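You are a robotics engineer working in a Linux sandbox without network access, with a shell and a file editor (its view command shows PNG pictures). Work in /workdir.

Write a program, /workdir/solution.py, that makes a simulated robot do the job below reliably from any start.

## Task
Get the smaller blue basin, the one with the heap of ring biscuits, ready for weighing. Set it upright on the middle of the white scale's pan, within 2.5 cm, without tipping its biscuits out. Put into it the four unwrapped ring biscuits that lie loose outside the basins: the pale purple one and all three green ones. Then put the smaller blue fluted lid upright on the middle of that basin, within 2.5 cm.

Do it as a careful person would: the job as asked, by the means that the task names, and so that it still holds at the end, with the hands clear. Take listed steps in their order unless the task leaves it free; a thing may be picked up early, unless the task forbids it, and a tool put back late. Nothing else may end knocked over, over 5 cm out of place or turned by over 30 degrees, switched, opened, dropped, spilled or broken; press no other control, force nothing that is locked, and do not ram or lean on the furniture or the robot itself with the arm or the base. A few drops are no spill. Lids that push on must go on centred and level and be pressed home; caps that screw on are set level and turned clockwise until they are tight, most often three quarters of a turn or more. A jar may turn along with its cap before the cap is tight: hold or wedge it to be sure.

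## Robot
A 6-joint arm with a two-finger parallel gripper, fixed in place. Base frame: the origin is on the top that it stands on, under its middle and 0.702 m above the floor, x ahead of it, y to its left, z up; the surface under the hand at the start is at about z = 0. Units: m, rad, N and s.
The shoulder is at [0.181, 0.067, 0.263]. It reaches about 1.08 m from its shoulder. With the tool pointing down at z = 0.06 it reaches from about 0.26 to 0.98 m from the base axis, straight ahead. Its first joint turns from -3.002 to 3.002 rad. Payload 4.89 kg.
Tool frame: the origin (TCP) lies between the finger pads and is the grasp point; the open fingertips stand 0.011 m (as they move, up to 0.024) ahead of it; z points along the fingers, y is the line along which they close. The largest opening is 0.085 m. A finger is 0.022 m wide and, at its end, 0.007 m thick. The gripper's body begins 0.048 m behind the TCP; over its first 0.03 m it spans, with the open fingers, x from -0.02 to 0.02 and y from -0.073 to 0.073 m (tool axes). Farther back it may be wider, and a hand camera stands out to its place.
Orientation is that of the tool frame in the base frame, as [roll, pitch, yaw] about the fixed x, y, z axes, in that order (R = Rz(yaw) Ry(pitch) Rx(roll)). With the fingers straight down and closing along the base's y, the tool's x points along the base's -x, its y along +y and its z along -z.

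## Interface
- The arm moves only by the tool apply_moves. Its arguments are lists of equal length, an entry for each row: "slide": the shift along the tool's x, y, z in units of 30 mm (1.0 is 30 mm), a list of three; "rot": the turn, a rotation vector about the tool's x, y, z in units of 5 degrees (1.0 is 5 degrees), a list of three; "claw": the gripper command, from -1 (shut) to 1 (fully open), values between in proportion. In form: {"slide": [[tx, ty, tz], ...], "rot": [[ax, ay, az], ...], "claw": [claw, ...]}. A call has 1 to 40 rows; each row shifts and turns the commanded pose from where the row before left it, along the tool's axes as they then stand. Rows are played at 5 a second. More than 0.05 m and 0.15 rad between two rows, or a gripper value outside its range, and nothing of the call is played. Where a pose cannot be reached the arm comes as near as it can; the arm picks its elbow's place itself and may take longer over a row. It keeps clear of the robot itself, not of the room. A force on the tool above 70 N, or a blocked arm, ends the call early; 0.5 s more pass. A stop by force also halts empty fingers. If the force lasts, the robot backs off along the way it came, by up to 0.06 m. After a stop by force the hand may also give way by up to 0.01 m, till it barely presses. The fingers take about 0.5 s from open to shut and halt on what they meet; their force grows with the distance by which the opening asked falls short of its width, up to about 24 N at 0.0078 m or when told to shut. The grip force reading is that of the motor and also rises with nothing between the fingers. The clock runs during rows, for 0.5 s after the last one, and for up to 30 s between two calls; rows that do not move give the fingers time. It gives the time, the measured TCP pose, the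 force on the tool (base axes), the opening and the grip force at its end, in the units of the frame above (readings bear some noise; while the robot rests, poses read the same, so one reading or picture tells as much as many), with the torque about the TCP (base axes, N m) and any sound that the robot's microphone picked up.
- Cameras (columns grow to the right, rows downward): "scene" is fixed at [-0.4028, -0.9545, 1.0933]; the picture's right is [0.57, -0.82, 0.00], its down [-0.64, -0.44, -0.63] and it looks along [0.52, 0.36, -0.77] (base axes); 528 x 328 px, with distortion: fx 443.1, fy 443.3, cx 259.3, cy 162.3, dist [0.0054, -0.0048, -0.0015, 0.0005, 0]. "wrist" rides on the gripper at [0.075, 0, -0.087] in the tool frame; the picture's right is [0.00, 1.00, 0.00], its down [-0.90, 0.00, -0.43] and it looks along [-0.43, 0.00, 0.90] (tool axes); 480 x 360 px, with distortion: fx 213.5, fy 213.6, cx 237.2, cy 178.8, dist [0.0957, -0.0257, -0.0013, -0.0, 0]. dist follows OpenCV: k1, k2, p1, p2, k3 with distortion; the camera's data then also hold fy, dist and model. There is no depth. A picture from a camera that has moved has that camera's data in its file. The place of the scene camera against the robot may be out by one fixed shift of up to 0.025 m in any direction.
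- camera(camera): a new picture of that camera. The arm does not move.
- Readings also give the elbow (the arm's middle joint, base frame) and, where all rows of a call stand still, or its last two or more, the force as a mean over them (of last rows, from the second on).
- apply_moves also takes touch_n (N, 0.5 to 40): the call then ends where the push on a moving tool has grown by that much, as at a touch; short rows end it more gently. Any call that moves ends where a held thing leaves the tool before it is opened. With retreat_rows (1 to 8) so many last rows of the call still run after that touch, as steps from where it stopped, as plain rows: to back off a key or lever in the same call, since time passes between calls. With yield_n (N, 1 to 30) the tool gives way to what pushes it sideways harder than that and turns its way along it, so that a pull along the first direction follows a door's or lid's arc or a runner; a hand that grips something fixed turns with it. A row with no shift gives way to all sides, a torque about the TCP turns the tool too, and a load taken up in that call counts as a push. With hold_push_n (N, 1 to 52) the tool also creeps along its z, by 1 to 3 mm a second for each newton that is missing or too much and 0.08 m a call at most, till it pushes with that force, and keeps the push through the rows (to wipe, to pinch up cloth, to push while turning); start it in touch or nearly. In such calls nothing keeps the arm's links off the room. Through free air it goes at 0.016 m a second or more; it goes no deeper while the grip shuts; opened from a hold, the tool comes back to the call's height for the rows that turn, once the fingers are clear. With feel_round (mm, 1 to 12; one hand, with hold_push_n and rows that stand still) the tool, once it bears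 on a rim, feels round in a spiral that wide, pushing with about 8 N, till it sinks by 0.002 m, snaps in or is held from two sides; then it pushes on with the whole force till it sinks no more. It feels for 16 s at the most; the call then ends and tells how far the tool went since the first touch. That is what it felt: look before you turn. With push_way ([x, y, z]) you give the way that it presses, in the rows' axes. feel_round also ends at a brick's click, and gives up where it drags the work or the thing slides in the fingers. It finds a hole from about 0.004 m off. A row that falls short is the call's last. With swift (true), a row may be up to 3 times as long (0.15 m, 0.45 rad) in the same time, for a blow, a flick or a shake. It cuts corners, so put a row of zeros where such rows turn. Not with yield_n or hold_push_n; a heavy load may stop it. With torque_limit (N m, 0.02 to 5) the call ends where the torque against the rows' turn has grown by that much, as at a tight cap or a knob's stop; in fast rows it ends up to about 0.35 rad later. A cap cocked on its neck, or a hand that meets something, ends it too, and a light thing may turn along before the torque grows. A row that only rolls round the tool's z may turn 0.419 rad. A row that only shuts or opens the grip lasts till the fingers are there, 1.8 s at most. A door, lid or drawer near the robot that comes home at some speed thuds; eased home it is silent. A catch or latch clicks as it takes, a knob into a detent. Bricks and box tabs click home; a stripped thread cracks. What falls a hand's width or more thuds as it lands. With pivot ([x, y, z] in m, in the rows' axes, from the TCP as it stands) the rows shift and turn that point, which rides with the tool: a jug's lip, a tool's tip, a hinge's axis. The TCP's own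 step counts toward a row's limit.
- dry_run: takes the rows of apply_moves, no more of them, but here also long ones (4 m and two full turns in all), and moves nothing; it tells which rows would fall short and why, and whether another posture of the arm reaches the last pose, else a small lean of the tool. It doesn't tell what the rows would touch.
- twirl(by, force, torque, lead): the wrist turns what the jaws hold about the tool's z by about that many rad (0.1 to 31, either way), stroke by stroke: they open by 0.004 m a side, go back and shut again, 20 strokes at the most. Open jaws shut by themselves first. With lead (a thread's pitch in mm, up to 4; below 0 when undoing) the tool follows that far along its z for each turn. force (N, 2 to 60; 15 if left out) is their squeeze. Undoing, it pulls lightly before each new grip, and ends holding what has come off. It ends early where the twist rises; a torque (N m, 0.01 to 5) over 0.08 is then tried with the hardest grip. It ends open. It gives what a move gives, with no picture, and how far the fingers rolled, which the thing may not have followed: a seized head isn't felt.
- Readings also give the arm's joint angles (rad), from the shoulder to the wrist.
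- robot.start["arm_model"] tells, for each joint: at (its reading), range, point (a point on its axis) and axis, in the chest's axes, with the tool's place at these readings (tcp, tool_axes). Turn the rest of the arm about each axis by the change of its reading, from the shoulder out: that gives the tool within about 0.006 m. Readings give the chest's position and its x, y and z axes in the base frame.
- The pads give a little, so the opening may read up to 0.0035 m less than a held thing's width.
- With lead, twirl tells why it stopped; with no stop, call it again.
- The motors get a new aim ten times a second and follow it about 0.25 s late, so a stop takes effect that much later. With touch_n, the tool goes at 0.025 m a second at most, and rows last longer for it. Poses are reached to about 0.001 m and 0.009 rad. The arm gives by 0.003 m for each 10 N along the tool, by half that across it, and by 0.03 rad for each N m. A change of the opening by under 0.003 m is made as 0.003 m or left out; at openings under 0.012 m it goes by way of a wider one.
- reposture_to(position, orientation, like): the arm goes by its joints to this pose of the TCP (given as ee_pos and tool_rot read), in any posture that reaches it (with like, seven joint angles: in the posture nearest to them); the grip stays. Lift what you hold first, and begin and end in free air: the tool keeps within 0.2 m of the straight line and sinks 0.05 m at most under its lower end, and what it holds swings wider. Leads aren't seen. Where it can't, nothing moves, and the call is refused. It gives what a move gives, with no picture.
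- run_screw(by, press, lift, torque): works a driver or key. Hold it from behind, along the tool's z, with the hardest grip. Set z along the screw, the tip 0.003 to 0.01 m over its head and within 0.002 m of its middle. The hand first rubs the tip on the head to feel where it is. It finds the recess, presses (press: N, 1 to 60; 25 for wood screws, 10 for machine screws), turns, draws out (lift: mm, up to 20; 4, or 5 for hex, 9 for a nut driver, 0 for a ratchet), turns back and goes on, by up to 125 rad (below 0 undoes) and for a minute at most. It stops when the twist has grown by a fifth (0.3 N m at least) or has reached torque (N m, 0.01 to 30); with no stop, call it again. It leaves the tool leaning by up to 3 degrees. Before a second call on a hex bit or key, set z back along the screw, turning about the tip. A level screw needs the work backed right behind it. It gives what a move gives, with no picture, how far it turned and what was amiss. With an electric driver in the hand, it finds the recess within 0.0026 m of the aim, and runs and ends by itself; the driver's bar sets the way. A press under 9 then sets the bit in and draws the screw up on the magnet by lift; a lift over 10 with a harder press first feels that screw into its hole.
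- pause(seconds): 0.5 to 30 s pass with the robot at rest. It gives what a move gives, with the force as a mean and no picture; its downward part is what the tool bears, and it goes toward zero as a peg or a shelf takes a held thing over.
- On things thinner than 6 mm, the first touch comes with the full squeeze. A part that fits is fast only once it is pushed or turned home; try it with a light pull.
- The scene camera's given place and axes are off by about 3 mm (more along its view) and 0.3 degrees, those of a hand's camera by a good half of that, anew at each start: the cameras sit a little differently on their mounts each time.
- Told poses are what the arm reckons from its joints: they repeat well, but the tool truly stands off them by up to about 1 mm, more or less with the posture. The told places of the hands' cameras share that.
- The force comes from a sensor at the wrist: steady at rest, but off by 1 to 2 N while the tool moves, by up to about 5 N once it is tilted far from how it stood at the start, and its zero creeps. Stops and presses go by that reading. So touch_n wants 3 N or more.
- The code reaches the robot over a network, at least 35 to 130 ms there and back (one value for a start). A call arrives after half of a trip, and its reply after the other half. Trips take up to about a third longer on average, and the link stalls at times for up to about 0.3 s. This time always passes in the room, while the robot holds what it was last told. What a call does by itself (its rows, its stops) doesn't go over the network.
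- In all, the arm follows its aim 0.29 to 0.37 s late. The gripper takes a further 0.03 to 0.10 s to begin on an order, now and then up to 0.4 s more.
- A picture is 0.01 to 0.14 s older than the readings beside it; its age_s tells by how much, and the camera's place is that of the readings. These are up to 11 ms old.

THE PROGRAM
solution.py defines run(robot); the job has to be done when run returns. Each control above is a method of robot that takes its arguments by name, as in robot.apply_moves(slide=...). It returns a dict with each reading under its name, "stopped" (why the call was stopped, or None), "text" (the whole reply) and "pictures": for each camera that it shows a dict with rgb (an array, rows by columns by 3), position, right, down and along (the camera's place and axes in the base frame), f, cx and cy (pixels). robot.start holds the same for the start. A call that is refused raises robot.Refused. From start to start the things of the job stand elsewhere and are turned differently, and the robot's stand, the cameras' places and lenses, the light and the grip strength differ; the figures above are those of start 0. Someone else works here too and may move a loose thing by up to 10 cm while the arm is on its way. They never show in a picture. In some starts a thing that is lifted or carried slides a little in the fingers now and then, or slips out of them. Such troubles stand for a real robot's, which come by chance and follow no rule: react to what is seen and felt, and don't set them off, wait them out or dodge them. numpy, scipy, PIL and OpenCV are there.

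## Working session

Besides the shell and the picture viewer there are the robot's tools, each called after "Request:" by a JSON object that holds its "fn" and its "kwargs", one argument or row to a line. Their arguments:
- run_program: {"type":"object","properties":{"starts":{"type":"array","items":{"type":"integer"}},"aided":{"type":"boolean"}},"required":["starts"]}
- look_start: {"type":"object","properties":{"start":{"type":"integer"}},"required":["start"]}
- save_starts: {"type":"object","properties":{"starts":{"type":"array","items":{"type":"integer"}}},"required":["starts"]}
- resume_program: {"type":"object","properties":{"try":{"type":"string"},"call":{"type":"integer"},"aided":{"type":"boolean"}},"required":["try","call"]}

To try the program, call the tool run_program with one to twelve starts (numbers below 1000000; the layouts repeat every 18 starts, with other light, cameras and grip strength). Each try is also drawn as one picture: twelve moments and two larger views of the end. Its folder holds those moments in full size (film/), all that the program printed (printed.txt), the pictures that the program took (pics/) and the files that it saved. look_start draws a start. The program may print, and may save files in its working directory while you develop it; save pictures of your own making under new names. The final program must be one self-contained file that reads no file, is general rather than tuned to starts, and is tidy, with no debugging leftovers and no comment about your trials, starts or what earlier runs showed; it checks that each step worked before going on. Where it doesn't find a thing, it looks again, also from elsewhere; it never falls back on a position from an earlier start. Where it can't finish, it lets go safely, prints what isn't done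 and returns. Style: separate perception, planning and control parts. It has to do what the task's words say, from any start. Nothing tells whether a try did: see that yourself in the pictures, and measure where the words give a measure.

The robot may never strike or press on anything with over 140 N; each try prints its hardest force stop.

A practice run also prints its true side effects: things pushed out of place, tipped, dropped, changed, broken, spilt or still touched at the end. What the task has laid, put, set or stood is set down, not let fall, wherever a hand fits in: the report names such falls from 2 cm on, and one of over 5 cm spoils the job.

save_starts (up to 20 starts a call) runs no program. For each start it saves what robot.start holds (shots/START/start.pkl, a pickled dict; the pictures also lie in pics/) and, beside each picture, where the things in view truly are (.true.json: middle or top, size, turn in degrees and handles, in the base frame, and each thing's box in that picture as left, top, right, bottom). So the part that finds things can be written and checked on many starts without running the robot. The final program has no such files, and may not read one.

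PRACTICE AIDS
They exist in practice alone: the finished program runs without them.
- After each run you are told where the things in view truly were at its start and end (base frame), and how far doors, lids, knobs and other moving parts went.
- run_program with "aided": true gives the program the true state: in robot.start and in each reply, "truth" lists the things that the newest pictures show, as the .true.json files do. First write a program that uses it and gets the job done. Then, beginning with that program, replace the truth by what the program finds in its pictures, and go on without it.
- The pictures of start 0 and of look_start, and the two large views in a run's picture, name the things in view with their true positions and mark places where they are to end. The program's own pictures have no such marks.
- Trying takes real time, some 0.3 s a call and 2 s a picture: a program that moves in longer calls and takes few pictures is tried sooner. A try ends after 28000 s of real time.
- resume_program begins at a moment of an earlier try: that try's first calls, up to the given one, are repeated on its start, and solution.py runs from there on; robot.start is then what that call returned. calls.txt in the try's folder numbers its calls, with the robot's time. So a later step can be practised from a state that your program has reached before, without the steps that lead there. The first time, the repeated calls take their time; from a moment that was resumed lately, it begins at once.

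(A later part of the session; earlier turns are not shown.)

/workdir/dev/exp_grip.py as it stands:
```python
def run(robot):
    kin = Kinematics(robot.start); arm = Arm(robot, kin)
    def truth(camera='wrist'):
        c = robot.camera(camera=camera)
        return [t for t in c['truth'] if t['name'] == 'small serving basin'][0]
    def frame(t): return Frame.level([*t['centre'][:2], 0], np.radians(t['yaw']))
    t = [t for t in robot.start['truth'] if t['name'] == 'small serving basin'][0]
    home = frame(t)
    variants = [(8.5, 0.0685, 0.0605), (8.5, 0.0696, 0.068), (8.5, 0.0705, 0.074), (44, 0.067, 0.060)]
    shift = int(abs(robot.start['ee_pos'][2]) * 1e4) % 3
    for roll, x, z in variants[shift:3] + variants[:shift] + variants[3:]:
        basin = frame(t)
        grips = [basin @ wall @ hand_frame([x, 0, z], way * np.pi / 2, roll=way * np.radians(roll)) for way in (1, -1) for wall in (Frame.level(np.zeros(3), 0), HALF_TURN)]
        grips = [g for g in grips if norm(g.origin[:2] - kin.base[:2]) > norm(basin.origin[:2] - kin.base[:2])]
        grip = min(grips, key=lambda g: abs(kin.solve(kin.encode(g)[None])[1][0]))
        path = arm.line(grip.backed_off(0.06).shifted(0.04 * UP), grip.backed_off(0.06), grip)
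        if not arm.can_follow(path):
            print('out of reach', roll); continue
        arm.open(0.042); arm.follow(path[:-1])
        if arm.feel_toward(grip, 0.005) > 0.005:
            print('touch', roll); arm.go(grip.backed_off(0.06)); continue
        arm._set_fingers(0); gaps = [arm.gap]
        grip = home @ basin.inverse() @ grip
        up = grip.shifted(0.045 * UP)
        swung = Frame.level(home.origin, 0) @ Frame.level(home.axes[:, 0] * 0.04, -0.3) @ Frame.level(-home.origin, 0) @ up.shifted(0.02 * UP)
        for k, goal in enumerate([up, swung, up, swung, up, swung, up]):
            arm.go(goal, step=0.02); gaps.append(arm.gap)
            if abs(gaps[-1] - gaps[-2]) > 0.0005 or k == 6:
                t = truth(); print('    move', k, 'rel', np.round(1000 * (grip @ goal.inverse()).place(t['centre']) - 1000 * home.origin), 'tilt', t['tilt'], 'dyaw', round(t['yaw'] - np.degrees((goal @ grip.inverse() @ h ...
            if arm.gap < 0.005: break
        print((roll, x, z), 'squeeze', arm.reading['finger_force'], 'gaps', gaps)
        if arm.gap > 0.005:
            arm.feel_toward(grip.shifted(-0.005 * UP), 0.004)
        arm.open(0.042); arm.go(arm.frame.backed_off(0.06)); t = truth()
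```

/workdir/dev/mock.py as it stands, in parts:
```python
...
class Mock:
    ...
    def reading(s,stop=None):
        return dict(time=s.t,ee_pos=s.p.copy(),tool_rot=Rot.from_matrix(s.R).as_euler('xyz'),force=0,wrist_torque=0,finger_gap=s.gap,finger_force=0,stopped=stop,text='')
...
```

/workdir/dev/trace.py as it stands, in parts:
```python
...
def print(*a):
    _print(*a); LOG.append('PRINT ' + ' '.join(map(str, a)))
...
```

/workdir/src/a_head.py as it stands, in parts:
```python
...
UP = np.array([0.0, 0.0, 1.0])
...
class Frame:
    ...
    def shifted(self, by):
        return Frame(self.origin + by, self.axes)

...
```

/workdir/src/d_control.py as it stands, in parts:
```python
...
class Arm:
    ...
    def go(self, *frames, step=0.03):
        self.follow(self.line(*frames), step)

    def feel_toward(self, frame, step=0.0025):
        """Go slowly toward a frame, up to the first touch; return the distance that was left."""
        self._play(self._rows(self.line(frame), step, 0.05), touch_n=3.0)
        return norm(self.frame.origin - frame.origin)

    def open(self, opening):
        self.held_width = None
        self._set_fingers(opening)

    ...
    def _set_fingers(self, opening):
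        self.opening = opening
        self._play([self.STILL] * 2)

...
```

```bash
cd /workdir && python3 - <<'EOF'
s=open('dev/exp_grip.py').read()
i=s.index('    variants = ['); j=s.index('        basin = frame(t)')
s=s[:i]+'''    for roll, a in [(35, 0.027), (35, 0.031), (35, 0.023), (30, 0.034), (30, 0.038), (25, 0.038), (40, 0.0215), (44, 0.0145), (44, 0.0225), (50, 0.013)]:
        th = np.radians(roll); gap = 0.02275 * np.cos(th) - 0.0027 * np.sin(th)
        x, z = np.round(np.array([0.057, 0.061]) + gap / 2 * np.array([np.cos(th), -np.sin(th)]) + (0.0247 - a) * np.array([np.sin(th), np.cos(th)]), 4).tolist()
'''+s[j:]
s=s.replace("[up, swung, up, swung, up, swung, up]","[up, swung, up, swung]").replace("k == 6","k == 3").replace("print((roll, x, z)","print((roll, a, x, z)")
s=s.replace("up = grip.shifted(0.045 * UP)","up = grip.shifted(0.05 * UP)").replace("            arm.feel_toward(grip.shifted(-0.005 * UP), 0.004)","            arm.go(up); arm.feel_toward(grip.shifted(-0.005 * UP), 0.004)")
s=s.replace(", arm.reading['stopped'], arm.reading['wrist_torque'])",", arm.reading['stopped'] or '')")
s=s.replace("arm._set_fingers(0); gaps = [arm.gap]","arm._set_fingers(0); gaps = [arm.gap]; force = arm.reading['force']").replace("'gaps', gaps)","'gaps', gaps, force)")
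open('dev/exp_grip.py','w').write(s)
EOF
cat src/a_head.py src/b1_camera.py src/c_plan.py src/d_control.py dev/exp_grip.py > solution.py
```

```text
(no output)
```

Request:
{"fn": "run_program", "kwargs": {
  "starts": [12,17,3],
  "aided": true
}}

```text
start 12: the program ran to its end; ended at 237 s after 152 calls; force stops 0; side effects: none; picture: runs/011_start12/film.png
truly, at the start (base frame, m): small serving basin middle [0.379, -0.406, 0.034], turned 135.0 degrees; scale pan top [0.16, -0.8, 0.043], turned 16.0 degrees; ring biscuit middle [0.573, -0.364, 0.007], turned 44.0 degrees; ring biscuit middle [0.667, -0.753, 0.008], turned 114.0 degrees; ring biscuit middle [0.21, -0.497, 0.014], turned -89.0 degrees; ring biscuit middle [0.521, -0.462, 0.008], turned -122.0 degrees; small fluted lid middle [0.335, -0.73, 0.028], turned 132.0 degrees; ring biscuit middle [0.376, -0.429, 0.03], turned 149.0 degrees; ring biscuit middle [0.42, -0.403, 0.025], turned 81.0 degrees; ring biscuit middle [0.394, -0.415, 0.017], turned -118.0 degrees; ring biscuit middle [0.349, -0.404, 0.026], turned -145.0 degrees; ring biscuit middle [0.428, -0.388, 0.011], turned 129.0 degrees; ring biscuit middle [0.361, -0.452, 0.011], turned -28.0 degrees; ring biscuit middle [0.369, -0.397, 0.011], turned -74.0 degrees; ring biscuit middle [0.317, -0.427, 0.019], turned -38.0 degrees; ring biscuit middle [0.335, -0.412, 0.011], turned 32.0 degrees
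truly, at the end (base frame, m): small serving basin middle [0.376, -0.406, 0.034], turned 135.0 degrees; ring biscuit middle [0.573, -0.364, 0.007], turned 44.0 degrees; ring biscuit middle [0.667, -0.753, 0.008], turned 114.0 degrees; ring biscuit middle [0.521, -0.462, 0.008], turned -122.0 degrees; ring biscuit middle [0.421, -0.402, 0.011], turned 86.0 degrees; ring biscuit middle [0.373, -0.438, 0.011], turned 130.0 degrees; ring biscuit middle [0.385, -0.399, 0.011], turned -117.0 degrees; ring biscuit middle [0.352, -0.409, 0.018], turned -99.0 degrees; ring biscuit middle [0.337, -0.447, 0.011], turned -16.0 degrees; four-ring packet middle [0.406, -0.622, 0.012], turned 128.0 degrees; ring biscuit middle [0.36, -0.373, 0.011], turned -60.0 degrees; ring biscuit middle [0.327, -0.407, 0.011], turned 63.0 degrees; ring biscuit middle [0.31, -0.426, 0.018], turned -98.0 degrees; ring biscuit middle [0.389, -0.345, 0.011], turned 130.0 degrees; full carrier bag middle [0.515, -0.652, 0.029], turned 123.0 degrees; rubber scrap middle [0.165, -0.637, 0.008], turned 135.0 degrees
    move 3 rel [-1.  1. 37.] tilt 2 dyaw 0 
(35, 0.027, 0.0627, 0.0542) squeeze 24.4 gaps [0.0152, 0.0152, 0.0152, 0.0152, 0.0152] [-0.1, -0.5, 1.9]
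    move 3 rel [-1.  2. 38.] tilt 4 dyaw 0 
(35, 0.031, 0.0604, 0.0509) squeeze 24.6 gaps [0.0155, 0.0155, 0.0155, 0.0155, 0.0155] [-0.4, -0.5, 1.5]
    move 3 rel [-1.  0. 32.] tilt 1 dyaw 0 
(35, 0.023, 0.065, 0.0575) squeeze 25.2 gaps [0.0148, 0.0148, 0.0148, 0.0148, 0.0148] [-0.6, -0.7, 2.2]
    move 3 rel [-1.  0. 35.] tilt 0 dyaw 0 
(30, 0.034, 0.0603, 0.0484) squeeze 24.7 gaps [0.0155, 0.0159, 0.0159, 0.0159, 0.0159] [-0.7, -0.1, 1.3]
    move 0 rel [-2.  4. 45.] tilt 8 dyaw 0 
    move 3 rel [-2.  4. 45.] tilt 8 dyaw 0 
(30, 0.038, 0.0583, 0.0449) squeeze 18.9 gaps [0.0181, 0.0189, 0.0189, 0.0189, 0.0189] [-0.7, -0.3, 0.9]
    move 3 rel [ 0.  1. 35.] tilt 0 dyaw 0 
(25, 0.038, 0.0602, 0.0448) squeeze 18.9 gaps [0.0185, 0.0189, 0.0189, 0.0189, 0.0189] [0.0, -0.2, 0.6]
    move 3 rel [-1.  1. 37.] tilt 3 dyaw 0 
(40, 0.0215, 0.0651, 0.0584) squeeze 25.0 gaps [0.0144, 0.0144, 0.0144, 0.0144, 0.0144] [-0.3, -0.1, 1.5]
    move 0 rel [-0.  2. 29.] tilt 4 dyaw 0 
    move 3 rel [-0.  2. 27.] tilt 4 dyaw 0 
(44, 0.0145, 0.0693, 0.0633) squeeze 25.2 gaps [0.0137, 0.0126, 0.0126, 0.0126, 0.0126] [-1.0, -0.8, 1.7]
    move 3 rel [-4.  4. 39.] tilt 5 dyaw 0 
(44, 0.0225, 0.0637, 0.0575) squeeze 25.0 gaps [0.0148, 0.0148, 0.0148, 0.0148, 0.0148] [-0.3, -0.5, 1.5]
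    move 3 rel [-3.  1. 38.] tilt 3 dyaw 0 
(50, 0.013, 0.07, 0.0637) squeeze 24.7 gaps [0.0129, 0.0129, 0.0129, 0.0129, 0.0129] [-1.0, -0.3, 1.6]

start 17: the program ran to its end; ended at 235 s after 152 calls; force stops 0; side effects: none; picture: runs/011_start17/film.png
truly, at the start (base frame, m): small serving basin middle [0.414, -0.442, 0.034], turned 135.0 degrees; scale pan top [0.195, -0.836, 0.043], turned 16.0 degrees; ring biscuit middle [0.526, -0.502, 0.007], turned 136.0 degrees; ring biscuit middle [0.687, -0.593, 0.008], turned 130.0 degrees; ring biscuit middle [0.004, -0.689, 0.014], turned 103.0 degrees; ring biscuit middle [0.472, -0.569, 0.008], turned -54.0 degrees; small fluted lid middle [0.371, -0.766, 0.028], turned 132.0 degrees; ring biscuit middle [0.455, -0.439, 0.025], turned 81.0 degrees; ring biscuit middle [0.464, -0.424, 0.011], turned 129.0 degrees; ring biscuit middle [0.412, -0.465, 0.03], turned 149.0 degrees; ring biscuit middle [0.43, -0.45, 0.017], turned -118.0 degrees; ring biscuit middle [0.384, -0.439, 0.026], turned -145.0 degrees; ring biscuit middle [0.404, -0.433, 0.011], turned -74.0 degrees; ring biscuit middle [0.37, -0.448, 0.011], turned 32.0 degrees; ring biscuit middle [0.396, -0.488, 0.011], turned -28.0 degrees; ring biscuit middle [0.352, -0.462, 0.019], turned -38.0 degrees
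truly, at the end (base frame, m): small serving basin middle [0.412, -0.439, 0.034], turned 135.0 degrees; scale pan top [0.195, -0.836, 0.043], turned 16.0 degrees; ring biscuit middle [0.526, -0.502, 0.007], turned 136.0 degrees; ring biscuit middle [0.687, -0.593, 0.008], turned 130.0 degrees; ring biscuit middle [0.004, -0.689, 0.014], turned 103.0 degrees; ring biscuit middle [0.472, -0.569, 0.008], turned -54.0 degrees; small fluted lid middle [0.371, -0.766, 0.028], turned 132.0 degrees; ring biscuit middle [0.428, -0.428, 0.011], turned -126.0 degrees; ring biscuit middle [0.398, -0.452, 0.011], turned 152.0 degrees; ring biscuit middle [0.456, -0.405, 0.011], turned 104.0 degrees; ring biscuit middle [0.374, -0.481, 0.011], turned -8.0 degrees; four-ring packet middle [0.442, -0.657, 0.012], turned 128.0 degrees; ring biscuit middle [0.375, -0.426, 0.026], turned -141.0 degrees; ring biscuit middle [0.39, -0.415, 0.011], turned -70.0 degrees; ring biscuit middle [0.364, -0.44, 0.011], turned 31.0 degrees; ring biscuit middle [0.426, -0.383, 0.011], turned 142.0 degrees
    move 3 rel [-1.  1. 34.] tilt 1 dyaw 0 
(35, 0.027, 0.0627, 0.0542) squeeze 41.9 gaps [0.0153, 0.0153, 0.0153, 0.0153, 0.0153] [0.8, 0.6, -0.5]
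    move 3 rel [-3.  1. 37.] tilt 3 dyaw 0 
(35, 0.031, 0.0604, 0.0509) squeeze 41.9 gaps [0.0156, 0.0156, 0.0156, 0.0156, 0.0156] [0.8, 0.6, -0.4]
    move 3 rel [ 0.  1. 34.] tilt 1 dyaw 0 
(35, 0.023, 0.065, 0.0575) squeeze 41.2 gaps [0.0147, 0.0147, 0.0147, 0.0147, 0.0147] [0.9, 1.0, -0.4]
    move 3 rel [-1.  0. 34.] tilt 0 dyaw 0 
(30, 0.034, 0.0603, 0.0484) squeeze 41.7 gaps [0.0159, 0.0159, 0.0159, 0.0159, 0.0159] [0.4, 0.6, 0.2]
    move 3 rel [-4.  1. 46.] tilt 9 dyaw 0 
(30, 0.038, 0.0583, 0.0449) squeeze 35.7 gaps [0.0189, 0.0189, 0.0189, 0.0189, 0.0189] [0.9, 0.7, -0.3]
    move 1 rel [  5.  -4. -13.] tilt 24 dyaw 0 
    move 2 rel [-0.  3. -3.] tilt 17 dyaw -1 
    move 3 rel [  6.  -6. -18.] tilt 25 dyaw 0 
(25, 0.038, 0.0602, 0.0448) squeeze 41.5 gaps [0.0192, 0.0192, 0.012, 0.0135, 0.012] [0.5, 0.5, 0.0]
    move 3 rel [-2.  1. 36.] tilt 2 dyaw 0 
(40, 0.0215, 0.0651, 0.0584) squeeze 42.2 gaps [0.0147, 0.0147, 0.0147, 0.0147, 0.0147] [1.2, 0.8, -0.6]
    move 3 rel [-0.  2. 35.] tilt 1 dyaw 0 
(44, 0.0145, 0.0693, 0.0633) squeeze 42.0 gaps [0.0132, 0.0132, 0.0132, 0.0132, 0.0132] [1.1, 0.7, -1.1]
    move 3 rel [-5.  3. 34.] tilt 3 dyaw 0 
(44, 0.0225, 0.0637, 0.0575) squeeze 41.4 gaps [0.0147, 0.0144, 0.0144, 0.0144, 0.0144] [1.1, 1.0, -0.6]
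    move 3 rel [-1.  1. 40.] tilt 4 dyaw 0 
(50, 0.013, 0.07, 0.0637) squeeze 41.4 gaps [0.0129, 0.0129, 0.0129, 0.0129, 0.0129] [0.7, 0.8, -0.8]

start 3: the program ran to its end; ended at 240 s after 150 calls; force stops 0; side effects: none; picture: runs/011_start3/film.png
truly, at the start (base frame, m): small serving basin middle [0.414, -0.442, 0.034], turned 135.0 degrees; scale pan top [0.195, -0.836, 0.043], turned 16.0 degrees; ring biscuit middle [0.484, -0.571, 0.007], turned 66.0 degrees; ring biscuit middle [0.767, -0.583, 0.008], turned -179.0 degrees; ring biscuit middle [0.081, -0.601, 0.014], turned -31.0 degrees; ring biscuit middle [0.541, -0.493, 0.008], turned -161.0 degrees; small fluted lid middle [0.371, -0.766, 0.028], turned 132.0 degrees; ring biscuit middle [0.412, -0.465, 0.03], turned 149.0 degrees; ring biscuit middle [0.384, -0.439, 0.026], turned -145.0 degrees; ring biscuit middle [0.455, -0.439, 0.025], turned 81.0 degrees; ring biscuit middle [0.43, -0.45, 0.017], turned -118.0 degrees; ring biscuit middle [0.404, -0.433, 0.011], turned -74.0 degrees; ring biscuit middle [0.464, -0.424, 0.011], turned 129.0 degrees; ring biscuit middle [0.352, -0.462, 0.019], turned -38.0 degrees; ring biscuit middle [0.37, -0.448, 0.011], turned 32.0 degrees; ring biscuit middle [0.396, -0.488, 0.011], turned -28.0 degrees
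truly, at the end (base frame, m): small serving basin middle [0.412, -0.441, 0.034], turned 135.0 degrees; scale pan top [0.195, -0.836, 0.043], turned 16.0 degrees; ring biscuit middle [0.484, -0.571, 0.007], turned 66.0 degrees; ring biscuit middle [0.767, -0.583, 0.008], turned -179.0 degrees; ring biscuit middle [0.081, -0.601, 0.014], turned -31.0 degrees; ring biscuit middle [0.541, -0.493, 0.008], turned -161.0 degrees; small fluted lid middle [0.371, -0.766, 0.028], turned 132.0 degrees; ring biscuit middle [0.455, -0.444, 0.011], turned 93.0 degrees; ring biscuit middle [0.402, -0.462, 0.017], turned 137.0 degrees; ring biscuit middle [0.418, -0.438, 0.011], turned -119.0 degrees; ring biscuit middle [0.375, -0.485, 0.011], turned -13.0 degrees; ring biscuit middle [0.437, -0.394, 0.011], turned 135.0 degrees; four-ring packet middle [0.442, -0.657, 0.012], turned 128.0 degrees; ring biscuit middle [0.376, -0.428, 0.026], turned -134.0 degrees; ring biscuit middle [0.39, -0.415, 0.011], turned -59.0 degrees; ring biscuit middle [0.366, -0.444, 0.011], turned 30.0 degrees
    move 3 rel [-1.  1. 36.] tilt 2 dyaw 0 
(35, 0.027, 0.0627, 0.0542) squeeze 20.3 gaps [0.0153, 0.0153, 0.0153, 0.0153, 0.0153] [-0.2, 0.7, -0.2]
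    move 3 rel [-2.  2. 37.] tilt 4 dyaw 0 
(35, 0.031, 0.0604, 0.0509) squeeze 20.7 gaps [0.0156, 0.0156, 0.0156, 0.0156, 0.0156] [-0.9, 0.8, -0.1]
    move 3 rel [-1. -0. 32.] tilt 1 dyaw 0 
(35, 0.023, 0.065, 0.0575) squeeze 20.4 gaps [0.015, 0.015, 0.015, 0.015, 0.015] [-1.2, 0.6, 0.9]
    move 3 rel [ 0.  1. 35.] tilt 1 dyaw 0 
(30, 0.034, 0.0603, 0.0484) squeeze 20.9 gaps [0.016, 0.016, 0.016, 0.016, 0.016] [-0.5, 0.8, 0.2]
    move 3 rel [-1.  2. 39.] tilt 4 dyaw 0 
(30, 0.038, 0.0583, 0.0449) squeeze 18.7 gaps [0.0163, 0.0163, 0.0167, 0.0167, 0.0167] [-0.2, 0.7, 0.2]
    move 3 rel [-1.  0. 35.] tilt 1 dyaw 0 
(25, 0.038, 0.0602, 0.0448) squeeze 18.5 gaps [0.0167, 0.0167, 0.0167, 0.0167, 0.0173] [-0.5, 0.4, 0.3]
    move 3 rel [-2.  1. 35.] tilt 1 dyaw 0 
(40, 0.0215, 0.0651, 0.0584) squeeze 20.5 gaps [0.015, 0.015, 0.015, 0.015, 0.015] [-0.5, 1.0, 0.3]
    move 3 rel [-1.  0. 33.] tilt 0 dyaw 0 
(44, 0.0145, 0.0693, 0.0633) squeeze 20.4 gaps [0.0136, 0.0136, 0.0136, 0.0136, 0.0136] [-0.7, 0.7, -0.3]
    move 3 rel [-4.  4. 39.] tilt 6 dyaw 0 
(44, 0.0225, 0.0637, 0.0575) squeeze 20.9 gaps [0.015, 0.015, 0.015, 0.015, 0.015] [-0.6, 0.8, 0.4]
    move 3 rel [-3.  2. 38.] tilt 4 dyaw 0 
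(50, 0.013, 0.07, 0.0637) squeeze 21.3 gaps [0.0129, 0.0129, 0.0129, 0.0129, 0.0129] [-0.7, 0.6, -0.1]
```

```bash
cd /workdir && cat build.sh && wc -l src/* dev/* && cat src/a_head.py src/b1_camera.py
```

```text
#!/bin/bash
# build.sh truth | dev | final
cd /workdir
B2=src/b2_finders.py; [ "$1" = truth ] && B2=dev/b2_truth.py
TAIL=dev/trace.py; [ "$1" = final ] && TAIL=/dev/null
cat src/a_head.py src/b1_camera.py $B2 src/b3_table.py src/c_plan.py src/d_control.py src/e_job.py $TAIL > solution.py
python3 -c "import ast;ast.parse(open('solution.py').read())" && wc -l solution.py
   192 src/a_head.py
   159 src/b1_camera.py
    50 src/b3_table.py
   278 src/c_plan.py
   131 src/d_control.py
   339 src/e_job.py
  1249 dev/aided_v1.py
    42 dev/b2_truth.py
    38 dev/base.py
    18 dev/cam.py
    35 dev/exp_grip.py
    11 dev/kintest.py
    18 dev/masktest.py
    55 dev/mock.py
    35 dev/roommap.py
    27 dev/stereo.py
    58 dev/trace.py
  2735 total
"""Set the small basin on the scale, put the four loose ring biscuits into it and lid it.

The file has five parts: geometry and the things' shapes, perception (what the pictures
show), planning (where the hand may go), control (moving the arm) and the job itself.
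Lengths are in metres, angles in radians and places in the robot's base frame.
"""
from dataclasses import dataclass

import cv2
import numpy as np
from scipy import ndimage
from scipy.optimize import least_squares
from scipy.spatial import cKDTree
from scipy.spatial.transform import Rotation


class Unfinished(Exception):
    """The job cannot be carried on."""


class Setback(Exception):
    """A step went wrong in a way that a new look and another attempt may mend."""


# ======================================================================================
# Geometry and the things' shapes
# ======================================================================================

UP = np.array([0.0, 0.0, 1.0])


def norm(vectors):
    return np.linalg.norm(vectors, axis=-1)


def wrapped(angle, period=2 * np.pi):
    """The angle brought into half a period on either side of zero."""
    return (angle + period / 2) % period - period / 2


def heading(angle):
    """Level unit vectors that point along the angles."""
    return np.stack([np.cos(angle), np.sin(angle), np.zeros_like(angle)], axis=-1)


def turn(vector):
    """The matrices of rotation vectors."""
    vector = np.asarray(vector, float)
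    return Rotation.from_rotvec(vector.reshape(-1, 3)).as_matrix().reshape(vector.shape + (3,))


@dataclass(frozen=True)
class Frame:
    """A place with axes (the matrix's columns): of a thing's foot, or of the tool."""
    origin: np.ndarray
    axes: np.ndarray

    @classmethod
    def level(cls, origin, yaw):
        return cls(np.array(origin, float), turn(yaw * UP))

    @property
    def yaw(self):
        return np.arctan2(self.axes[1, 0], self.axes[0, 0])

    @property
    def tilt(self):
        return np.arccos(min(1.0, abs(self.axes[2, 2])))

    def place(self, points):
        """Points of this frame, in the outer frame."""
        return np.asarray(points, float) @ self.axes.T + self.origin

    def local(self, points):
        """Points of the outer frame, in this frame."""
        return (np.asarray(points, float) - self.origin) @ self.axes

    def __matmul__(self, inner):
        return Frame(self.place(inner.origin), self.axes @ inner.axes)

    def inverse(self):
        return Frame(self.local(np.zeros(3)), self.axes.T)

    def shifted(self, by):
        return Frame(self.origin + by, self.axes)

    def backed_off(self, distance):
        """The frame moved against its own z: for the tool, away from its work."""
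        return self.shifted(-distance * self.axes[:, 2])


def hand_frame(origin, yaw, pitch=0.0, roll=0.0):
    """The tool pointing down with its x along yaw, then turned about its own y and x."""
    axes = turn(yaw * UP) @ np.diag([1.0, -1.0, -1.0]) @ turn([0, pitch, 0]) @ turn([roll, 0, 0])
    return Frame(np.array(origin, float), axes)


def box_outline(half_x, half_y, corner, spacing=0.005):
    """Points round a rectangle with rounded corners, anticlockwise."""
    arc = np.linspace(0, np.pi / 2, 12)
    parts = [heading(arc + k * np.pi / 2)[:, :2] * corner
             + np.multiply(signs, (half_x - corner, half_y - corner))
             for k, signs in enumerate([(1, 1), (-1, 1), (-1, -1), (1, -1)])]
    return evenly_spaced(np.vstack(parts), spacing)


def evenly_spaced(corners, spacing=0.005):
    """Points at even steps round a closed polygon."""
    loop = np.vstack([corners, corners[:1]])
    along = np.concatenate([[0], np.cumsum(norm(np.diff(loop, axis=0)))])
    steps = np.linspace(0, along[-1], int(along[-1] / spacing), endpoint=False)
    return np.column_stack([np.interp(steps, along, loop[:, k]) for k in range(2)])


def mirrored(quarter):
    """The closed polygon whose first quarter is given, anticlockwise."""
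    half = np.vstack([quarter, np.multiply(quarter, (-1, 1))[::-1]])
    return np.vstack([half, -half])


def outside_box(points, halves):
    """How far points lie outside a rectangle round the origin; below zero within it."""
    return (np.abs(np.asarray(points)[..., :2]) - halves).max(axis=-1)


def at_height(points, z):
    return np.column_stack([points, np.full(len(points), z)])


@dataclass(frozen=True, eq=False)
class Shape:
    """A flat-footed thing in its own frame: origin under its middle, y along its length."""
    name: str
    outline: np.ndarray     # the edge seen from above
    edge_z: float           # the height of that edge
    shell: np.ndarray       # points all over its surface

    @property
    def halves(self):
        return np.abs(self.outline).max(axis=0)

    def edge(self, frame):
        """The outline of the thing that stands at a frame."""
        return frame.place(at_height(self.outline, self.edge_z))


BASIN_RIM_Z = 0.068
BASIN_LEDGE_Z = 0.061                   # the lid rests on this step inside the rim
BASIN_FLOOR_Z = 0.003
BASIN_FLOOR = (0.049, 0.073)            # half widths, as are the next two
BASIN_MOUTH = (0.057, 0.086)
BASIN_RECESS = (0.0655, 0.095)
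BASIN_WALL_SLOPE = np.radians(8.5)
BASIN_PINCH = np.array([0.0685, 0.0, 0.0605])       # the TCP when a long wall is held
BASIN_PINCH_WIDTH = 0.021
BASIN_OUTLINE = evenly_spaced(mirrored([
    (0.0805, 0.0), (0.0805, 0.083), (0.078, 0.094), (0.071, 0.103), (0.060, 0.109),
    (0.045, 0.116), (0.025, 0.120), (0.005, 0.1215)]))
BASIN = Shape("basin", BASIN_OUTLINE, 0.067, np.vstack(
    [at_height(BASIN_OUTLINE, BASIN_RIM_Z), at_height(box_outline(*BASIN_RECESS, 0.014), BASIN_RIM_Z)]
    + [at_height(box_outline(*np.add(BASIN_FLOOR, np.subtract(BASIN_MOUTH, BASIN_FLOOR) * part), 0.012),
                 BASIN_LEDGE_Z * part) for part in np.linspace(0, 1, 8)]))

LID_KNOB_Z = 0.043                      # the top of the knob
LID_DOME_Z = 0.028                      # the top of the dome round the knob
LID_KNOB_WIDTH = 0.026
LID = Shape("lid", box_outline(0.064, 0.094, 0.012), 0.002, np.vstack(
    [at_height(box_outline(0.064 * part, 0.094 * part, 0.012 * part), z)
     for part, z in [(1.0, 0.0), (0.88, 0.015), (0.7, 0.025), (0.45, LID_DOME_Z), (0.15, LID_KNOB_Z)]]))

PAN_Z = 0.043                           # the pan's height over the table
PAN_OUTLINE = evenly_spaced(np.vstack([
    heading(np.linspace(0, np.pi, 24))[:, :2] * (0.069, 0.060) + (0.0, 0.015),
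    [(-0.069, -0.060), (-0.063, -0.067), (0.063, -0.067), (0.069, -0.060)]]))
PAN = Shape("scale pan", PAN_OUTLINE, 0.0, np.vstack(
    [at_height(box_outline(0.075 * part, 0.102 * part, 0.02 * part) - (0.0, 0.012), 0.0)
     for part in (1.0, 0.75, 0.5, 0.25)]))

RING_RADIUS = 0.018
RING_HEIGHT = 0.015
RING = Shape("ring biscuit", heading(np.arange(12) * np.pi / 6)[:, :2] * RING_RADIUS, RING_HEIGHT / 2, np.vstack(
    [heading(np.arange(24) * np.pi / 12) * radius + z * UP
     for radius, z in [(0.012, 0.0), (RING_RADIUS, RING_HEIGHT / 2), (0.012, RING_HEIGHT)]]))

CAMERA_PLACE = np.array([0.075, 0.0, -0.087])       # in the tool frame
CAMERA_SLANT = np.arcsin(0.43)                      # of its view, toward the fingers
WIDEST_OPENING = 0.085


def fingertip_reach(opening):
    """How far the fingertips stand ahead of the TCP; they swing forward as they shut."""
    return np.sqrt(0.05715 ** 2 - (opening / 2 - 0.0049) ** 2) - 0.032


# ======================================================================================
# Perception
# ======================================================================================

class Picture:
    """One picture with its camera. For the hand camera, give the fingers' opening too."""

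    def __init__(self, data, finger_gap=None):
        self.rgb = np.asarray(data["rgb"])
        self.height, self.width = self.rgb.shape[:2]
        left, _, right = np.linalg.svd(np.column_stack([data["right"], data["down"], data["along"]]))
        self.camera = Frame(np.array(data["position"], float), left @ right)
        self.focal = np.array([data["f"], data.get("fy", data["f"])], float)
        self.centre = np.array([data["cx"], data["cy"]], float)
        self.distortion = np.array(data.get("dist", np.zeros(5)), float)
        self.free = np.ones((self.height, self.width), np.uint8)
        if finger_gap is not None:
            self._hide_gripper(finger_gap)

    def _hide_gripper(self, gap):
        sine, cosine = np.sin(CAMERA_SLANT), np.cos(CAMERA_SLANT)
        mount = Frame(CAMERA_PLACE, np.array([[0, -cosine, -sine], [1, 0, 0], [0, -sine, cosine]]))
        pad, tip = gap / 2, fingertip_reach(gap)
        slices = [(0.011, pad, pad + 0.008, tip), (0.011, pad, pad + 0.010, tip - 0.036),
                  (0.020, pad - 0.003, pad + 0.034, tip - 0.046), (0.020, 0.008, 0.075, -0.062)]
        corners = [[(sx * x, y, z) for sx in (1, -1) for y in (inner, outer)] for x, inner, outer, z in slices]
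        parts = [corners[k] + corners[k + 1] for k in range(3)]
        parts.append([(x, y, z) for x in (0.021, -0.02) for y in (0, 0.03) for z in (-0.046, -0.07)])
        for part in parts:
            for side in (1, -1):
                seen = mount.local(np.multiply(part, (1, side, 1)))
                pixels = self._pixels(seen[:, :2] / seen[:, 2:])
                cv2.fillConvexPoly(self.free, cv2.convexHull(pixels.round().astype(np.int32)), 0)
        self.free = cv2.erode(self.free, np.ones((11, 11), np.uint8))

    def _pixels(self, flat):
        k1, k2, p1, p2, k3 = self.distortion
        x, y = flat[..., 0], flat[..., 1]
        r2 = np.minimum(x * x + y * y, 2.5)
        gain = 1 + r2 * (k1 + r2 * (k2 + r2 * k3))
        bent = np.stack([x * gain + 2 * p1 * x * y + p2 * (r2 + 2 * x * x),
                         y * gain + 2 * p2 * x * y + p1 * (r2 + 2 * y * y)], axis=-1)
        return bent * self.focal + self.centre

    def project(self, points):
        """The pixels of points; those behind the camera land far outside the picture."""
        seen = self.camera.local(points)
        pixels = self._pixels(seen[..., :2] / np.maximum(seen[..., 2:], 1e-6))
        return np.where(seen[..., 2:] > 0.01, pixels, -1e4).clip(-1e4, 1e4)

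    def sample(self, image, pixels):
        """An image of this picture's size, read at an array (rows by columns by 2) of pixels."""
        return cv2.remap(image, pixels.astype(np.float32), None, cv2.INTER_LINEAR)

    def shows(self, points):
        """Which points lie in the picture and not behind the gripper."""
        x, y = np.moveaxis(self.project(points).round().astype(int), -1, 0)
        inside = (x >= 2) & (x < self.width - 2) & (y >= 2) & (y < self.height - 2)
        return inside & (self.free[y.clip(0, self.height - 1), x.clip(0, self.width - 1)] > 0)

    def onto_level(self, points, z):
        """Where the lines of sight through points meet a level plane."""
        rays = points - self.camera.origin
        return self.camera.origin + rays * (z - self.camera.origin[2]) / rays[..., 2:]


def stereo_points(first, second):
    """Surface points seen in two pictures taken side by side, with the noise of their depth."""
    if (second.camera.origin - first.camera.origin) @ first.camera.axes[:, 0] < 0:
        first, second = second, first
    baseline = second.camera.origin - first.camera.origin
    across = baseline / norm(baseline)
    below = np.cross(first.camera.axes[:, 2], across)
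    below /= norm(below)
    focal, span = first.focal[0], 96
    columns, rows = np.meshgrid(np.arange(first.width) - first.width / 2,
                                np.arange(first.height) - first.height / 2)
    rays = (np.stack([columns, rows, np.full_like(rows, focal)], axis=-1) / focal
            @ np.array([across, below, np.cross(across, below)]))
    images, usable = [], []
    for picture in (first, second):
        pixels = picture.project(picture.camera.origin + rays)
        images.append(cv2.copyMakeBorder(picture.sample(picture.rgb, pixels), 0, 0, span, 0, cv2.BORDER_CONSTANT))
        usable.append(cv2.erode(picture.sample(picture.free, pixels), np.ones((7, 7), np.uint8)) > 0)
    matcher = cv2.StereoSGBM_create(0, span, 7, P1=8 * 147, P2=48 * 147, disp12MaxDiff=1, preFilterCap=31,
                                    uniquenessRatio=12, speckleWindowSize=120, speckleRange=1,
                                    mode=cv2.STEREO_SGBM_MODE_HH)
    shift = matcher.compute(*images)[:, span:] / 16
    partner = np.round(np.arange(first.width) - shift).astype(int)
    good = ((shift > 6) & (shift < span - 3) & usable[0] & (partner >= 0)
            & np.take_along_axis(usable[1], partner.clip(0, first.width - 1), axis=1))
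    depth = focal * norm(baseline) / shift[good]
    return first.camera.origin + rays[good] * depth[:, None], 0.25 * depth / shift[good]


class Relief:
    """A grid of the heights of what stands on the table, made from stereo pairs."""
    CELL = 0.005
    REACH = 1.3
    FURNITURE_Z = 0.15      # what is taller than this is taken to stay where it is

    def __init__(self):
        size = int(2 * self.REACH / self.CELL)
        self.heights = np.zeros((size, size))
        self.noise = np.full((size, size), np.inf)

    def _cells(self, points):
        cells = ((np.asarray(points)[..., :2] + self.REACH) / self.CELL).astype(int)
        return tuple(np.moveaxis(cells.clip(0, len(self.heights) - 1), -1, 0))

    def absorb(self, points, noise):
        keep = (points[:, 2] > -0.04) & (points[:, 2] < 0.4) & (noise < 0.012)
        cells = self._cells(points[keep])
        tops, spread = np.full_like(self.heights, -1), np.zeros_like(self.heights)
        np.maximum.at(tops, cells, points[keep, 2])
        np.maximum.at(spread, cells, noise[keep])
        seen = tops > -1
        tops[tops < 0.009 + 2.5 * spread] = 0
        tops = np.minimum(tops, ndimage.rank_filter(tops, -4, size=3) + 0.005)
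        tops[tops <= 0.005] = 0
        sharper = seen & (spread < 0.7 * self.noise) & (self.heights < self.FURNITURE_Z)
        self.heights = np.where(sharper, tops, np.maximum(self.heights, tops))
        self.noise[seen] = np.minimum(self.noise, spread)[seen]

    def wipe(self, outline, border):
        """Forget what stood within a border round an outline."""
        mask = np.zeros(self.heights.shape, np.uint8)
        hull = cv2.convexHull(np.column_stack(self._cells(outline)[::-1]).astype(np.int32))
        cv2.fillConvexPoly(mask, hull, 1)
        cv2.polylines(mask, [hull], True, 1, 2 * round(border / self.CELL) + 1)
        self.heights[(mask > 0) & (self.heights < self.FURNITURE_Z)] = 0

    def height_at(self, points):
        return self.heights[self._cells(points)]

    def nearest_furniture(self, place, within):
        """The foot of the nearest tall thing within a distance of a place, or None."""
        tall = ndimage.binary_opening(self.heights > self.FURNITURE_Z, np.ones((3, 3)))
        feet = at_height((np.argwhere(tall) + 0.5) * self.CELL - self.REACH, 0.0)
        distances = norm((feet - place)[:, :2])
        return feet[distances.argmin()] if np.any(distances < within) else None

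    def crowding(self, points):
        """For each point, the share of its neighbourhood that is not known to be bare table."""
        around = np.asarray(points)[:, None] + heading(np.arange(8) * np.pi / 4)[:, :2] * 0.03
        cells = self._cells(around)
        return ((self.heights[cells] > 0) | np.isinf(self.noise[cells])).mean(axis=1)

    def surface_points(self, spill=9):
        """Points on the cells' tops and down their free sides; heights spill into unseen cells."""
        heights = np.where(np.isinf(self.noise), ndimage.maximum_filter(self.heights, spill), self.heights)
        cells = np.argwhere(heights > 0)
        tops = heights[tuple(cells.T)]
        feet = ndimage.minimum_filter(heights, 3)[tuple(cells.T)]
        places = (cells + 0.5) * self.CELL - self.REACH
        return np.vstack([np.column_stack([places, tops - drop])[tops - drop >= feet]
                          for drop in np.arange(0, 0.4, 0.01)])
```

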